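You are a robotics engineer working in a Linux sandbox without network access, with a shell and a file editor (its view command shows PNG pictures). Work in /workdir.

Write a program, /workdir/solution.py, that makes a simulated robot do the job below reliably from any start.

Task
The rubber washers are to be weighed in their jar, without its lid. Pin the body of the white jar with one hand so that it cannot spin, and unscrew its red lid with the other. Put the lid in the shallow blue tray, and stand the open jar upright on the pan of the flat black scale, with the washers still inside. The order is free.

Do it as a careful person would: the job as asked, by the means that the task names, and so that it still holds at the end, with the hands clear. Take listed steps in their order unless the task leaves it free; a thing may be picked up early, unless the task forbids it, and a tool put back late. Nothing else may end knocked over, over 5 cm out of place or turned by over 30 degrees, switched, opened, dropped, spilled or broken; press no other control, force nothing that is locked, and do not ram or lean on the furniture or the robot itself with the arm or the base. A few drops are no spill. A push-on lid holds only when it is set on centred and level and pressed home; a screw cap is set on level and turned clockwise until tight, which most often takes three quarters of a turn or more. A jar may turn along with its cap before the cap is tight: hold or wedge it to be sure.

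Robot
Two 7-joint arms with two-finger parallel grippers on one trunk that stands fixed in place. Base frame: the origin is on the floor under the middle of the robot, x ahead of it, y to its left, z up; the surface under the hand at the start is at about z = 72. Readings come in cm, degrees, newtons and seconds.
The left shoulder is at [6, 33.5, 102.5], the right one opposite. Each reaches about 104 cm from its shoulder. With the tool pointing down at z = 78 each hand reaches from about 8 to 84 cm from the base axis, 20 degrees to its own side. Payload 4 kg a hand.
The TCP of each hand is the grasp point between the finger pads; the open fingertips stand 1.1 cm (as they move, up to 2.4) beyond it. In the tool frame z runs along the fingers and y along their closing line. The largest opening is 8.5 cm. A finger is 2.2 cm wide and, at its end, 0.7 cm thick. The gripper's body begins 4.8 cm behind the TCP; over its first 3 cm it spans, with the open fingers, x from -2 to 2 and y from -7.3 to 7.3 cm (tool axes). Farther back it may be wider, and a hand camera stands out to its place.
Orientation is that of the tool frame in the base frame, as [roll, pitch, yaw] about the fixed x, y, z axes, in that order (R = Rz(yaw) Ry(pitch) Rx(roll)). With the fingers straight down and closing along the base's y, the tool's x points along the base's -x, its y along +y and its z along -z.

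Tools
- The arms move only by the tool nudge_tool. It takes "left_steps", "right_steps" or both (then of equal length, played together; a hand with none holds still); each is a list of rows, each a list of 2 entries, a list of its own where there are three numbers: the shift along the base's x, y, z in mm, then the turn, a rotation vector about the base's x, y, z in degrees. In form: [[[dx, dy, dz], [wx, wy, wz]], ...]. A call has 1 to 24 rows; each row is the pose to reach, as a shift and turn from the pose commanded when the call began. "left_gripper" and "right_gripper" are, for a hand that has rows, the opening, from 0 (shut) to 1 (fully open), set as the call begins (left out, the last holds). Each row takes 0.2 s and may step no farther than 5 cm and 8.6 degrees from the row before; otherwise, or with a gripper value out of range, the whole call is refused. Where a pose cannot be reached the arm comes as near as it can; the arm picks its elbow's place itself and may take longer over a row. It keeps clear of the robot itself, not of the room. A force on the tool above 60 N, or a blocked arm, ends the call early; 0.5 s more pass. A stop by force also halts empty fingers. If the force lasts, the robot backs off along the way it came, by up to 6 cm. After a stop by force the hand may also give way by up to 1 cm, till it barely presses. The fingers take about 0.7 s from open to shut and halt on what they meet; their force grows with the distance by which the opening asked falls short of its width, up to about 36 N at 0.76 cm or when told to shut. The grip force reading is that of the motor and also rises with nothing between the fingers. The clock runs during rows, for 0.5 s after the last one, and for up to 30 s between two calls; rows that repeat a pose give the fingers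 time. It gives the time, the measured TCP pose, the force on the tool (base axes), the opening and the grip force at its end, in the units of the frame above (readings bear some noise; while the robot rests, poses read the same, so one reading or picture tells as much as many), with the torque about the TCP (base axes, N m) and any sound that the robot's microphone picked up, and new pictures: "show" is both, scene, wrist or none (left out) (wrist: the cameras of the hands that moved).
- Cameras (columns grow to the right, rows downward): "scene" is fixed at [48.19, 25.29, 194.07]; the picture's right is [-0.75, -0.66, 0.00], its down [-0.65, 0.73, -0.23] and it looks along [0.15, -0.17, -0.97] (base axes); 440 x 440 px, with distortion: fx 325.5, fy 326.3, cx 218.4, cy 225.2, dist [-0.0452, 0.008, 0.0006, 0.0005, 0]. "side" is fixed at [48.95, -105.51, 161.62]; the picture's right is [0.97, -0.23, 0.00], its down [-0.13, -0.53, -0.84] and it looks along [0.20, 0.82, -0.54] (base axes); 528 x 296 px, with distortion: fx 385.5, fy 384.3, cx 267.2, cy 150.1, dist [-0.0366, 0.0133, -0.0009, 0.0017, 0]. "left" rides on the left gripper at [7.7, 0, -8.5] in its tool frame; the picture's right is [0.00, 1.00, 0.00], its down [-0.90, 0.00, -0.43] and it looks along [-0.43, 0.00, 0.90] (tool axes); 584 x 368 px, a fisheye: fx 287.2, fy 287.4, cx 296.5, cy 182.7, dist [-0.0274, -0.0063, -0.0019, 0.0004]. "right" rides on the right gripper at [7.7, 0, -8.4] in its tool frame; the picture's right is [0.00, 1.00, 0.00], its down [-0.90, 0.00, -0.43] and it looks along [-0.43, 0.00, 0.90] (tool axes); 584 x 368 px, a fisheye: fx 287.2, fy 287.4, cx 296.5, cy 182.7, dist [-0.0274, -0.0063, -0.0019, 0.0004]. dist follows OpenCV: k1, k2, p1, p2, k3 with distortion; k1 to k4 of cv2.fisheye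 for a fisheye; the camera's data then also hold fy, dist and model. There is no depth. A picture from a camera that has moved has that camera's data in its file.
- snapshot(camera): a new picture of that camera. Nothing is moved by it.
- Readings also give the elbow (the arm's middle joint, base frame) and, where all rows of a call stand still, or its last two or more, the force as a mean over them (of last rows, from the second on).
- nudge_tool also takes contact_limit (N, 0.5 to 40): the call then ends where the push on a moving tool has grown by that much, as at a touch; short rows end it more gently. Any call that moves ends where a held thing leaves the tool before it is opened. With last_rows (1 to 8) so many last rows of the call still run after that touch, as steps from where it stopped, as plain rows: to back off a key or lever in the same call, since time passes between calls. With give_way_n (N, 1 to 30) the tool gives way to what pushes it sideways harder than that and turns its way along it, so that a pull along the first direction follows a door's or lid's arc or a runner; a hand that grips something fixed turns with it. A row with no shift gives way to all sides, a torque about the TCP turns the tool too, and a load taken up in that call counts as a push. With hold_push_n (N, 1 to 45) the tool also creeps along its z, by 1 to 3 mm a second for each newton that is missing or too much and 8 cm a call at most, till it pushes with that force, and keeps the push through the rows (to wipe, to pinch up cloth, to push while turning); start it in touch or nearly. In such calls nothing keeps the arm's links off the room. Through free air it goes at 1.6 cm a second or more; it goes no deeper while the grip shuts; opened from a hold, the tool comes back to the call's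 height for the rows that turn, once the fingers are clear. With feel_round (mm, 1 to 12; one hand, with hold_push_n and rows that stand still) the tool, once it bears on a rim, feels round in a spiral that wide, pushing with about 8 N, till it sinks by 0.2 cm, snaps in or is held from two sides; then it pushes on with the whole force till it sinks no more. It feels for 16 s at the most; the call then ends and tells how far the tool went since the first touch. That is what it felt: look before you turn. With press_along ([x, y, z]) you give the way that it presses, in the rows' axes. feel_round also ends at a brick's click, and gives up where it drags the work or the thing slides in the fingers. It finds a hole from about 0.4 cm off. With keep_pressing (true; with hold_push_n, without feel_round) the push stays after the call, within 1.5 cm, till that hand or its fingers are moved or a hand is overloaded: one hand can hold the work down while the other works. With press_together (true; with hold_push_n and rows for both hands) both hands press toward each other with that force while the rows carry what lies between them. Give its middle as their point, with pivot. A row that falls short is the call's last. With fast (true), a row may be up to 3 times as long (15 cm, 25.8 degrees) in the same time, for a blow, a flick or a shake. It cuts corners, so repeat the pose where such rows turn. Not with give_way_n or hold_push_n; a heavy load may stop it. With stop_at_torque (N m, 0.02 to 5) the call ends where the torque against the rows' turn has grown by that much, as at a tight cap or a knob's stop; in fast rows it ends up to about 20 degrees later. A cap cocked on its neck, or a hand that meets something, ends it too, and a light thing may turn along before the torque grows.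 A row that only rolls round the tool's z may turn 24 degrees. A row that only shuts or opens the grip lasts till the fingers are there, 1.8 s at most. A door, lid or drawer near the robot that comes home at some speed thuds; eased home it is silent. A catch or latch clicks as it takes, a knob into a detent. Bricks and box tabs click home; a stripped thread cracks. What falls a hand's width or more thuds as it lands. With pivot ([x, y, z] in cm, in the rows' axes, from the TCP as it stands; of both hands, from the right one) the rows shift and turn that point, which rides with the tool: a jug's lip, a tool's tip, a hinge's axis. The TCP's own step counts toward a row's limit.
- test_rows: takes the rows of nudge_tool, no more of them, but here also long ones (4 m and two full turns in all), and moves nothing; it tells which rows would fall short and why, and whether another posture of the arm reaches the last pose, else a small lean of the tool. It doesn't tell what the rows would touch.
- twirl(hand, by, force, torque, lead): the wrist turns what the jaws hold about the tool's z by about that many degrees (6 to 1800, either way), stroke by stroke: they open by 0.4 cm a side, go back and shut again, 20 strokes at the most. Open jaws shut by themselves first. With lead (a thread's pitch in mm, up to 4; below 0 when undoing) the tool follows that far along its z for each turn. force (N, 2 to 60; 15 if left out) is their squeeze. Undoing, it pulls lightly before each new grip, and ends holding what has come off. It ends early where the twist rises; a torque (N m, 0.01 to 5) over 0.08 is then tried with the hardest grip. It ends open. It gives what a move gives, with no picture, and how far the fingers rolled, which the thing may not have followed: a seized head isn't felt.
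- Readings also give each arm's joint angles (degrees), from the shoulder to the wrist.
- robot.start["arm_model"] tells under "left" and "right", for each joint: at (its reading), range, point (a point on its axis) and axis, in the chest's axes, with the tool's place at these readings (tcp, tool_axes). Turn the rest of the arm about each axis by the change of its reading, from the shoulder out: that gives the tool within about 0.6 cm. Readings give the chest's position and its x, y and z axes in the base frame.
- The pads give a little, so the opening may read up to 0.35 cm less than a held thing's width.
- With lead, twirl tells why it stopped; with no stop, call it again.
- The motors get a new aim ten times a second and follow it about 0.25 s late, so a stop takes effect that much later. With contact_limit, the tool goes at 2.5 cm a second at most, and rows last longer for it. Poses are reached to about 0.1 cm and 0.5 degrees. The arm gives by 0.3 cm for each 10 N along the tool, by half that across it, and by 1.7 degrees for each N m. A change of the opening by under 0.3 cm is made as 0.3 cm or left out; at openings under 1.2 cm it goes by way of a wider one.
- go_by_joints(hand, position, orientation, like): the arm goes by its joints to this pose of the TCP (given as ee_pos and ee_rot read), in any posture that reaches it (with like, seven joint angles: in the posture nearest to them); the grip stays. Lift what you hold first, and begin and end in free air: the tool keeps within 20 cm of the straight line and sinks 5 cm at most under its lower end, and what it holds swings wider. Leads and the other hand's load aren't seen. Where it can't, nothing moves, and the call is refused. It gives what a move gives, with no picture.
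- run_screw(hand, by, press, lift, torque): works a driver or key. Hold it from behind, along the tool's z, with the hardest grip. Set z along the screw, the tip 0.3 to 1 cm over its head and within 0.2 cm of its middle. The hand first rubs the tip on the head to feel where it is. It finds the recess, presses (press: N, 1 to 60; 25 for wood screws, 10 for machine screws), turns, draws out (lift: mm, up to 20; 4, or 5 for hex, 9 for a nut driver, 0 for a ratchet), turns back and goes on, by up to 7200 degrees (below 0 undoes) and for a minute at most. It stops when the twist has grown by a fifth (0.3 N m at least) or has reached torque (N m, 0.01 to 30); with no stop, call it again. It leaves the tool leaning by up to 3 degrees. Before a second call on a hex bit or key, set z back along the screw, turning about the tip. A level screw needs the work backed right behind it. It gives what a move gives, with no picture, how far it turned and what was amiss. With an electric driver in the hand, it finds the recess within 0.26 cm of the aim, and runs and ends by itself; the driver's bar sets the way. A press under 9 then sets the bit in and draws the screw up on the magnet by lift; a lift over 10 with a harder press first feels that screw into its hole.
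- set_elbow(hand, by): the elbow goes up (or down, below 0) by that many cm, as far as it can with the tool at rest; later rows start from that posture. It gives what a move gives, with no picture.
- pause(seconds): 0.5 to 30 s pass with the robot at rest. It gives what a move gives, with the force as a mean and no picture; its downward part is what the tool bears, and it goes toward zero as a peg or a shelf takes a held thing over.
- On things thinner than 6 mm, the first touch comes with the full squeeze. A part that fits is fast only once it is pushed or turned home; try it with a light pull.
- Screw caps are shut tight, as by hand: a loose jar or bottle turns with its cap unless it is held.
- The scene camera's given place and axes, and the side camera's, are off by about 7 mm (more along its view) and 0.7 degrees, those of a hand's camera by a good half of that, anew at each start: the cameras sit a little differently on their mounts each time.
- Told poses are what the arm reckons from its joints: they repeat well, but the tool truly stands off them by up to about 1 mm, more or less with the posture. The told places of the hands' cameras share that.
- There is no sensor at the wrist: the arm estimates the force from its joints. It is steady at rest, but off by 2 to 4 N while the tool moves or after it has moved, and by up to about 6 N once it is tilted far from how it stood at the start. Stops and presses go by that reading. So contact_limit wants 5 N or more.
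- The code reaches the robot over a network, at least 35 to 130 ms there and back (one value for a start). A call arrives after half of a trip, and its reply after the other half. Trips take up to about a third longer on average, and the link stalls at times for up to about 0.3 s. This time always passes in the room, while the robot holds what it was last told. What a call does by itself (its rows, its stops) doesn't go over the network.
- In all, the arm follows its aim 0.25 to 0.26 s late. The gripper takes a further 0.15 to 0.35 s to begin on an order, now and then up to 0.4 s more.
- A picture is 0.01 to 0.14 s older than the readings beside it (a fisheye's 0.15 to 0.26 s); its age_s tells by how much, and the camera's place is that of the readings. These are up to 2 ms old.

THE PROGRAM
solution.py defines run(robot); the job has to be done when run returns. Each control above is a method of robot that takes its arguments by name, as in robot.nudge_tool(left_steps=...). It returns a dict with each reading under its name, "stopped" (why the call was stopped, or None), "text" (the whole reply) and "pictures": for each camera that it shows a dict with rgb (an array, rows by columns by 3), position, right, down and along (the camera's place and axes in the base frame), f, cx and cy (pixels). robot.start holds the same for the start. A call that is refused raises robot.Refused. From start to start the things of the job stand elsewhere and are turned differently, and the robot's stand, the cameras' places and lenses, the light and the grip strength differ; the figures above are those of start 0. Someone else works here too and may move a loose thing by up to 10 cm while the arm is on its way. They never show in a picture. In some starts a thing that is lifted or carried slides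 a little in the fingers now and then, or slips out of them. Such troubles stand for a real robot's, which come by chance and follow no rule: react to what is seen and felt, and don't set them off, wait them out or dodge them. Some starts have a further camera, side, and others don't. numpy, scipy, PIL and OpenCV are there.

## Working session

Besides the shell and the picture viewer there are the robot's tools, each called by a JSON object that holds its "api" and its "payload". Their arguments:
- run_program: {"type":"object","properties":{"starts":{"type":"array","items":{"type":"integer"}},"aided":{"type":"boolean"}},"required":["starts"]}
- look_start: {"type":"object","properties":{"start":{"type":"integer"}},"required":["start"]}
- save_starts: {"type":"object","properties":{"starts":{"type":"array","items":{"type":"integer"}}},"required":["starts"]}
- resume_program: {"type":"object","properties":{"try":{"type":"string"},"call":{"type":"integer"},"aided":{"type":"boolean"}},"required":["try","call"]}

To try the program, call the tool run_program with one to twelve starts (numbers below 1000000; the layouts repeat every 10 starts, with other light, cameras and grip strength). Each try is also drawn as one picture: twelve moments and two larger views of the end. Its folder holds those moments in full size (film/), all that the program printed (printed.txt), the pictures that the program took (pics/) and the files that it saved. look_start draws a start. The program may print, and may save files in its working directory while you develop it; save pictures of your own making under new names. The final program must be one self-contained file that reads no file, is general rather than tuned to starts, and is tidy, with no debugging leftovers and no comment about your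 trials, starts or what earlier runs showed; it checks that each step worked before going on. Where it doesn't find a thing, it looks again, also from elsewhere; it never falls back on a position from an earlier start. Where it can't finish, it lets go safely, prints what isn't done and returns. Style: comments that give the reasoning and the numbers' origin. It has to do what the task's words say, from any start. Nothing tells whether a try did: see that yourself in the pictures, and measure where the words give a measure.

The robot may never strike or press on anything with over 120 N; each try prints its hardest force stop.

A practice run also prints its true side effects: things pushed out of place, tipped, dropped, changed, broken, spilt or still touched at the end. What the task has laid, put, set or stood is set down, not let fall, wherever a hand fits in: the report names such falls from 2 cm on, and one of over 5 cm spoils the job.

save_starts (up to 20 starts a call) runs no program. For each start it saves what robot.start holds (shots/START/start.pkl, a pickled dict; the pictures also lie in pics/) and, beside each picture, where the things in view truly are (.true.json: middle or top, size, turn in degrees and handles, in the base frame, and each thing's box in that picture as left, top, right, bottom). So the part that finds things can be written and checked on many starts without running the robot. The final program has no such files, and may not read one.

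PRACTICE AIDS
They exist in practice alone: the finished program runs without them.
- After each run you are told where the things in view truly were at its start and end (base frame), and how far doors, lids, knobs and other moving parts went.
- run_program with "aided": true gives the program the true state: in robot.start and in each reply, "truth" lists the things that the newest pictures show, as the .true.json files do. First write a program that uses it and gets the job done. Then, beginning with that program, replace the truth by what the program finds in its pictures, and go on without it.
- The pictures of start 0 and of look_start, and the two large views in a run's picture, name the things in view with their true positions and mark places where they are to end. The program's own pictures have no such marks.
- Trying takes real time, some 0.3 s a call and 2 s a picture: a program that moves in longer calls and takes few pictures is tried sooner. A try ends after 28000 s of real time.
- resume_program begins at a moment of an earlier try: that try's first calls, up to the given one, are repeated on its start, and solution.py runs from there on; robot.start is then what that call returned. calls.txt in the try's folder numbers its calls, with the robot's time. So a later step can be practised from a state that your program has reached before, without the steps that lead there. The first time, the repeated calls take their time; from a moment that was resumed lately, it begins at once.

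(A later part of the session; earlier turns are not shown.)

```bash
cd /workdir && sed -n 820,1216p solution.py
```

```text
        def find(view):
            return find_tray(view, self.table)

        tray, self.tray_views = self.search('the tray', find, self.left, views), []
        for turn in (0, 45, -35, 0):
            view = self.view_tray(tray, turn)
            seen = find(view)
            if seen is None:
                tray = self.search('the tray', find, self.left)
                continue
            self.tray_views = [view] + (self.tray_views if flat(seen - tray) < 1.5 else [])
            self.tray = tray = seen
            self.floor, self.room = tray_room(self.tray_views, tray)
            if self.room.max() > LID_R + 2.5:  # Room for the lid and the open fingers.
                return
        if not self.tray_views or self.room.max() < LID_R + 0.5:
            raise Unfinished('no room for the lid is seen in the tray')

    def find_jar(self, view, opened, near):
        """The jar's top. An open jar may stand on the table, on the pan or on the stool."""
        if opened:
            return find_rim(view, [self.table + JAR_H + z for z in (0, SCALE_TOP, SCALE_TOP - SCALE_H)], near)
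        return find_lid(view, [self.table + LID_TOP], near)

    def seek_jar(self, opened):
        """Find the jar anew. The open jar's thin rim is too fine for the fixed cameras."""
        self.jar = self.search('the jar', lambda v: self.find_jar(v, opened, v.fisheye), self.right, fixed=not opened)

    # ---- judging stances; the costs are in cm, or weighted to count as so many cm

    def heights(self, points):
        """How high things may stand above the table at these places."""
        taken = np.where(in_tray(self.tray, points) > -1, self.room[self.floor.cells(points)] < 1,
                         self.rough[self.bench.cells(points)] > 0.11)  # Tile joints and stains stay under this.
        return np.where(flat(points - pan_of(self.scale)) < STOOL_R, SCALE_TOP, THING_H * taken)

    def awkward(self, arm, position, axes):
        """How far the hand would dip into the table or come within 1 cm of things, and strain the arm."""
        corners = position[..., None, :] + HAND @ axes.T
        height = self.heights(corners)
        too_low = np.clip(self.table + height + (height > 0) - corners[..., 2], 0, 3)
        return too_low.sum(-1) + 5 * arm.strain(position, axes)

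    def awkward_grip(self, grips, yaw):
        """The same for the side grip, with the way there."""
        return sum(self.awkward(self.right, grips + stand_off(s, yaw), stance(yaw, PIN_LEAN)) for s in STATIONS)

    def work_place(self):
        """The place for the jar's top, near where it is, with bare table under it and room for both hands."""
        tops = Plan(self.jar[:2] - 30, self.jar[:2] + 30, self.jar[2], 1.0).points
        foot = np.concatenate([circle(0, UP, radius, count)[0] for radius, count in ((1.5, 6), (3, 12), (4.5, 18))])
        rough = self.rough[self.bench.cells(tops[..., None, :] + foot)].max(-1)
        way = [self.jar + share * (tops - self.jar) for share in (0.33, 0.67, 1)]
        cost = (flat(tops - self.jar)
                + 300 * np.maximum(rough - 0.025, 0)  # Bare table shows about this much grain.
                + self.awkward_grip(grip_place(tops, LID_TOP, PIN_YAW), PIN_YAW)
                + sum(self.awkward(self.left, tops, stance(PIN_YAW + turn, LID_LEAN))
                      for turn in (-HALF_STROKE, HALF_STROKE))
                + sum(5 * np.maximum(in_tray(self.tray, p) + LID_R + 3, 0) for p in way))  # 3 cm off the tray.
        return tops[peak(-cost)]

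    def lid_yaw(self, top, axis=UP, failed=()):
        """The left hand's best yaw at a lid: clear of things and of the right hand, and unlike those that failed."""
        def cost(yaw):
            to_right_hand = flat(top + 15 * heading(yaw) - self.right.position)
            return (self.awkward(self.left, top, stance(yaw, LID_LEAN, tilt_of(axis))) + 3 * max(22 - to_right_hand, 0)
                    + 0.02 * abs(yaw - PIN_YAW) + 5 * sum(abs(wrap(yaw - other)) < 30 for other in failed))

        return self.left.way_round(min(np.arange(-90.0, 131, 10), key=cost))

    # ---- the right hand: gripping and pinning the jar

    def close_in(self, opened, yaw):
        """Bring the open jaws round the jar, aiming anew at each station; False if the jar isn't where it was."""
        right, height = self.right, JAR_H if opened else LID_TOP
        for station, leeway in zip(STATIONS, (3, 1, 0.5)):
            position = grip_place(self.jar, height, yaw) + stand_off(station, yaw)
            if station == STATIONS[0]:
                far = flat(position - right.position) > 12
                arrived = right.travel(position, yaw, PIN_LEAN, position[2] + 6 * far)
            elif station == STATIONS[1]:
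                arrived = right.fly(position, step=2)
            else:
                arrived = right.fly(position, step=0.5, contact_limit=8)
            seen = self.find_jar(right.look(), opened, near=True)
            if not arrived or seen is None or np.linalg.norm(seen - self.jar) > leeway:
                return False
            if station != STATIONS[-1]:
                self.jar = seen
        return True

    def leave_jar(self):
        """Open the right hand and draw it back by way of the stations, or straight up if the arm is cramped."""
        right = self.right
        right.grip(1)
        start, offsets = right.position, np.array([stand_off(s, right.yaw) for s in STATIONS])
        if right.strain(start + offsets[0], right.axes) > 2:
            offsets *= UP
        right.go(start + offsets[1], step=0.7)
        right.fly(start + offsets[0])

    def grip_jar(self, opened):
        """Grip the jar's body: the shut jar as it is to be pinned, the open one straight from the shoulder."""
        right, height = self.right, JAR_H if opened else LID_TOP
        for attempt in range(6):
            if right.lean > PIN_LEAN + 1 or attempt > 1:
                right.swing(np.r_[READY, self.table + HIGH], PIN_YAW, PIN_LEAN, READY_POSTURE)
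            best = bearing(self.jar - right.shoulder) if opened else PIN_YAW
            yaw = min(np.arange(-40.0, 101, 5),
                      key=lambda y: 0.2 * abs(y - best) + self.awkward_grip(grip_place(self.jar, height, y), y))
            if self.close_in(opened, yaw):
                right.grip(0)
                if right.holds():
                    return
            self.leave_jar()
            self.seek_jar(opened)
        raise Unfinished('the jar could not be gripped')

    def pin_jar(self):
        """Grip the shut jar, carry it low to the work place, and hold it upright on the table there."""
        right = self.right
        self.grip_jar(opened=False)
        self.table = self.jar[2] - LID_TOP
        for _ in range(10):
            place = self.work_place()
            carried = flat(place - self.jar) > 2.5 or abs(wrap(right.yaw - PIN_YAW)) > 1
            if carried:
                start = right.position
                over = np.r_[grip_place(place, LID_TOP, PIN_YAW)[:2], start[2] + 1.2]
                if right.go(start + 1.2 * UP, step=0.5) and right.go(over, right.way_round(PIN_YAW), step=1.5):
                    right.lower(start[2] - 1.2)
            top, axis, fits = fit_lid(right.look(), right.pose()[0] - grip_place(0, LID_TOP, right.yaw))
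            if right.holds() and fits > 0.55:
                self.jar, upright = top, flat(axis) < 0.05
                if top[2] > self.table + LID_TOP + 0.25 + LID_R * flat(axis) or not (upright or carried):
                    self.rough[flat(self.bench.points - top) < LID_R] += 0.05  # It stands on something unseen.
                    continue
                if upright and np.linalg.norm(grip_place(top, LID_TOP, PIN_YAW) - right.pose()[0]) < 0.4:
                    return
            self.leave_jar()  # It has slid or tipped in the fingers; let go on the table, it rights itself.
            self.seek_jar(opened=False)
            self.grip_jar(opened=False)
        raise Unfinished('the jar could not be pinned')

    def rim_in_hand(self, view):
        """From the right TCP to the middle of the open jar's rim; None if the hand holds no open jar."""
        right = self.right
        usual = right.position - grip_place(0, JAR_H, right.yaw)
        top, fits = max((fit_rim(view, usual - slid * UP, tilt_spread=0.1) for slid in (0, 1.2, 2.4)),
                        key=lambda fit: fit[1])
        return top - right.position if fits > 0.7 and right.holds() else None

    # ---- the left hand: the lid

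    def grip_lid(self, top, axis, yaw, depth, misses):
        """Grip the lid along its axis, with the TCP this far under its top, and give the top as last seen.

        None if that fails; the hand is then open and over the lid.
        """
        left, over = self.left, top + 2.2 * axis  # From there the fingertips clear the lid by 0.7 cm.
        left.fly(over, yaw, LID_LEAN, tilt_of(axis))
        seen, _, fits = fit_lid(left.look(), top, axis)
        if fits < 0.55 or flat(seen - top) > 1.5:
            return None
        # After a miss the aim moves to either side, by the jaws' clearance.
        goal = seen - depth * axis + (0, 0.25, -0.25)[misses % 3] * left.axes[:, 1]
        left.go(goal, step=0.4, contact_limit=8)
        if (left.pose()[0] - goal) @ axis < 0.7:  # A finger that lands on the lid stops twice as far short.
            left.grip(0)
            if left.holds():
                return seen
            left.grip(1)
        left.go(over, step=1)
        return None

    def lid_gives(self, lift, **options):
        """Lift the lid and tell whether it came freely: a thread that still holds draws the right hand up too."""
        left, right = self.left, self.right
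        level = right.pose()[0][2]
        arrived = left.go(left.position + lift * UP, step=0.3, **options)
        left.rest()
        # By the arms' stated give, the right hand would follow by a third of the lift, 0.2 cm or more.
        return arrived and left.holds() and right.pose()[0][2] < level + 0.08

    def unscrew(self):
        """Turn the lid anticlockwise, stroke by stroke, till it is loose; then grip it deeper and lift it aside."""
        left, top, axis, loose, misses = self.left, None, UP, False, 0
        middle = left.way_round(PIN_YAW)
        for _ in range(20):
            if top is None:
                left.travel(self.jar + 6 * heading(PIN_YAW) + 12 * UP, middle, LID_LEAN, self.table + 20)
                view = left.look()
                top = find_lid(view, [self.jar[2]], near=True)
                if top is not None and top[2] > self.jar[2] - 2:
                    top, axis = lid_pose(view, top)
                elif self.rim_in_hand(self.right.look()) is not None:
                    return  # The jar is open, and the lid has slipped from the fingers: it is fetched later.
                else:
                    top, axis = self.jar, UP
            yaw, depth = (middle, CARRY_DEPTH / (1 + misses)) if loose else (middle - HALF_STROKE, 0.0)
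            top = self.grip_lid(top, axis, yaw, depth, misses)
            if top is None:
                misses += 1
                continue
            if not loose:  # The hand rises with the thread, whose pitch is about 0.35 cm.
                left.go(left.position + 0.35 * 2 * HALF_STROKE / 360 * axis, middle + HALF_STROKE)
            gripped = left.position
            gave = self.lid_gives(0.6)  # Against the thread, the arms' give keeps this pull to 13 N.
            if loose:
                if gave and self.lid_gives(2.4, contact_limit=8):
                    left.go(left.position + 11 * heading(PIN_YAW), step=1.5)
                    if left.holds():
                        return
                # A lid that has slipped out is still loose; one that has held on gets another stroke.
                gave, misses, top = not left.holds(), misses + 1, None
            loose = gave
            if left.holds():
                left.go(gripped, step=0.3, contact_limit=12)
            left.grip(1)
            left.go(left.position + 2.6 * axis, step=1)
        raise Unfinished('the lid does not come off')

    def lay_lid(self):
        """Set the lid down where the tray has most room, and see that it lies there. It may slip out on the way."""
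        left = self.left
        for attempt in range(4):
            spot = self.floor.points[peak(cv2.GaussianBlur(self.room, (0, 0), 3))]
            top = np.r_[spot[:2], self.table + TRAY_FLOOR + LID_H]
            carry = self.table + THING_H + 1.5 + LID_H  # Low, in case it slips: 1.5 cm over the fittings.
            left.rise(carry, step=1)
            if left.holds():
                left.fly(np.r_[top[:2], carry], self.lid_yaw(top), LID_LEAN, LEVEL, step=2)
            view = left.look()
            if not left.holds():
                return
            # The tray may have been moved: beneath the lid, all must be blue floor or the lid's own red.
            beneath = Plan(top[:2] - 5, top[:2] + 5, top[2] - LID_H, 0.25)
            rgb, seen = beneath.lay(view)
            rgb = rgb[seen & (flat(beneath.points - top) < LID_R + 0.5)]
            bare = (is_blue(rgb) | is_red(rgb)).mean() > 0.9 or attempt > 1  # In the end, touch decides.
            if bare and flat(left.position - top) < 1:
                left.go(top + 0.8 * UP, step=0.5, contact_limit=6)
                if left.lower(top[2] - 0.8) and left.position[2] < top[2] + 1.5:
                    left.grip(1)
                    left.go(left.position + 7 * UP, step=1)
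                    laid = find_lid(left.look(), [top[2]], near=True)
                    self.lid_laid = (laid is not None and in_tray(self.tray, laid) > LID_R - 0.5
                                     and laid[2] < top[2] + 0.8)
                    return
            if not left.holds():
                return
            self.survey_tray()
        raise Unfinished('the lid finds no rest in the tray')

    def fetch_lid(self, failed):
        """Try to pick up a lid that has fallen or lies badly; the yaw is added to failed, for a further try."""
        left = self.left
        levels = [self.table + LID_H + z for z in (0, THING_H / 2, THING_H)]
        top = self.search('the lid', lambda v: find_lid(v, levels, near=True), left)
        left.travel(top + 12 * UP, self.lid_yaw(top, UP, failed), LID_LEAN, self.table + 22)
        view = left.look()
        top = find_lid(view, [top[2]] + levels, near=True)
        if top is not None:
            top, axis = lid_pose(view, top)
            yaw = self.lid_yaw(top, axis, failed)
            left.fly(top + 9 * axis, yaw, LID_LEAN, tilt_of(axis))
            # The fingertips stay 0.15 cm off the ground that the lid lies on.
            if self.grip_lid(top, axis, yaw, -0.1, len(failed)) is None:
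                failed.append(yaw)

    def lid_left_tray(self):
        """Whether the left camera now shows the lid outside the tray."""
        view = self.left.look()
        tray, top = find_tray(view, self.table), find_lid(view, [self.table + TRAY_FLOOR + LID_H], near=True)
        return tray is not None and top is not None and in_tray(tray, top) < 0

    # ---- the right hand: the jar onto the scale

    def beside_scale(self):
        """Places for the TCP, the easiest first, with the yaw, from which the scale shows beside the held jar.

        At 27 cm from the pan the jar is clear of the stool, and seen aslant the pan's gloss doesn't glare.
        """
        pan = pan_of(self.scale)
        yaw = self.right.way_round(bearing(pan - self.right.shoulder))
        places = [pan + (PIN_HEIGHT + HOVER) * UP - 27 * heading(yaw - aside) for aside in (42, 52, 62, 32)]
        return sorted(places, key=lambda p: self.right.strain(p, stance(yaw, PIN_LEAN))), yaw

    def carry_to_scale(self):
        """Carry the jar beside the scale, measure the scale anew from there, and give the last view."""
        right = self.right
        places, yaw = self.beside_scale()
        for place in places:
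            # Away from the stool the jar stays low, just over the fittings, in case it slips; then it rises.
            by_stool = flat(self.scale[:3] - right.position) < STOOL_R + 7
            z = max(place[2] if by_stool else self.table + PIN_HEIGHT + THING_H, right.position[2])
            for point, turned in ((np.r_[right.position[:2], z], None), (np.r_[place[:2], z], yaw), (place, yaw)):
                if right.holds() and np.linalg.norm(point - right.position) > 0.2:
                    right.fly(point, turned, step=1.5)
            view = right.look()
            seen = find_scale(view, self.table)
            if seen is not None:
                self.scale = seen
            if seen is not None or not right.holds():
                return view
        self.scale = self.search('the scale', lambda v: find_scale(v, self.table), self.left)
        return view

    def stand_jar(self):
        """Stand the open jar on the pan's middle. The aim goes by its rim, as it may slide in the fingers."""
        right = self.right
        for _ in range(6):
            if not right.holds() or self.rim_in_hand(right.look()) is None:
                self.put_jar_down()
                self.seek_jar(opened=True)
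                self.grip_jar(opened=True)
            rim = self.rim_in_hand(self.carry_to_scale())
            if rim is None:
                continue
            pan = pan_of(self.scale)
            hover = pan + (JAR_H + HOVER) * UP - rim
            if hover[2] > right.position[2] + 0.4:
                right.rise(hover[2], step=1)
            if not right.fly(hover, right.way_round(bearing(pan - right.shoulder)), step=1.5):
                continue
            rim = self.rim_in_hand(right.look())
            if rim is None:
                continue
            goal = pan + JAR_H * UP - rim
            right.go(goal + 0.8 * UP, step=0.5, contact_limit=6)
            if right.lower(goal[2] - 1.0):
                self.leave_jar()
                self.jar_stood = self.jar_on_pan()
                if self.jar_stood:
                    return
        raise Unfinished('the jar does not stand on the scale')

    def jar_on_pan(self):
        """Whether one view from beside the scale shows both, the jar upright with its whole foot on the pan."""
        places, yaw = self.beside_scale()
        for place in places:
            self.right.fly(place + 8 * UP, yaw)
            view = self.right.look()
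            scale = find_scale(view, self.table, [self.scale])  # The white jar on it can mislead the search.
            top = find_rim(view, [self.scale[2] + JAR_H], near=True)
            if scale is not None and top is not None:
                self.scale, off = scale, top - JAR_H * UP - pan_of(scale)
                return flat(off) < 2.5 and abs(off[2]) < 0.8
        return False

    def put_jar_down(self):
        """Let go of the jar, if it is held, only after lowering it onto whatever is beneath."""
        if self.right.holds():
            self.right.lower(self.table + PIN_HEIGHT - 1.2)
        self.leave_jar()

    # ---- the whole

    def do(self):
        self.survey()
        self.pin_jar()
        self.unscrew()
        failed_yaws = []
        for _ in range(8):  # A lid that has slipped is fetched once the jar and the right hand are out of the way.
            if self.left.holds():
                self.lay_lid()
            self.left.grip(1)
            self.view_tray(self.tray)
            self.jar_stood = self.jar_stood and self.jar_on_pan()
            if not self.jar_stood:
                self.stand_jar()
            self.lid_laid = self.lid_laid and not self.lid_left_tray()
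            if self.lid_laid:
                return
            self.fetch_lid(failed_yaws)
        raise Unfinished('the lid could not be picked up again')

    def let_go(self):
        """Set down whatever is still held, and take the hands clear."""
        left = self.left
        if left.holds():
            left.lower(self.table + LID_H - 0.8)
        left.grip(1)
        left.rise(self.table + 28)
        if not self.right.is_open():
            self.put_jar_down()


def run(robot):
    job = Job(robot)
    try:
        job.do()
        print('The lid lies in the tray, and the open jar stands on the scale.')
    except (Unfinished, robot.Refused) as trouble:
        steps = (('the lid in the tray', job.lid_laid), ('the open jar on the scale', job.jar_stood))
        print('Stopped: %s. Not done: %s.' % (trouble, ' and '.join(step for step, done in steps if not done)))
        job.let_go()
```

```bash
cd /workdir && ls runs/023_start56 && for d in runs/023_start*; do echo "== $d"; cat $d/printed.txt; tail -1 $d/calls.txt | cut -c1-120; done
```

```text
calls.txt
film.png
printed.txt
solution.py
== runs/023_start50
The lid lies in the tray, and the open jar stands on the scale.
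125 206.5 s snapshot
== runs/023_start51
The lid lies in the tray, and the open jar stands on the scale.
114 181.5 s snapshot
== runs/023_start52
The lid lies in the tray, and the open jar stands on the scale.
118 182.1 s snapshot
== runs/023_start53
The lid lies in the tray, and the open jar stands on the scale.
148 221.8 s snapshot
== runs/023_start54
The lid lies in the tray, and the open jar stands on the scale.
118 185.1 s snapshot
== runs/023_start55
The lid lies in the tray, and the open jar stands on the scale.
123 185.6 s snapshot
== runs/023_start56
The lid lies in the tray, and the open jar stands on the scale.
141 213.4 s snapshot
== runs/023_start57
The lid lies in the tray, and the open jar stands on the scale.
118 194.0 s snapshot
== runs/023_start58
The lid lies in the tray, and the open jar stands on the scale.
127 204.7 s snapshot
== runs/023_start59
The lid lies in the tray, and the open jar stands on the scale.
150 222.6 s snapshot
== runs/023_start62
The lid lies in the tray, and the open jar stands on the scale.
118 192.2 s snapshot
== runs/023_start63
The lid lies in the tray, and the open jar stands on the scale.
132 201.9 s snapshot
```

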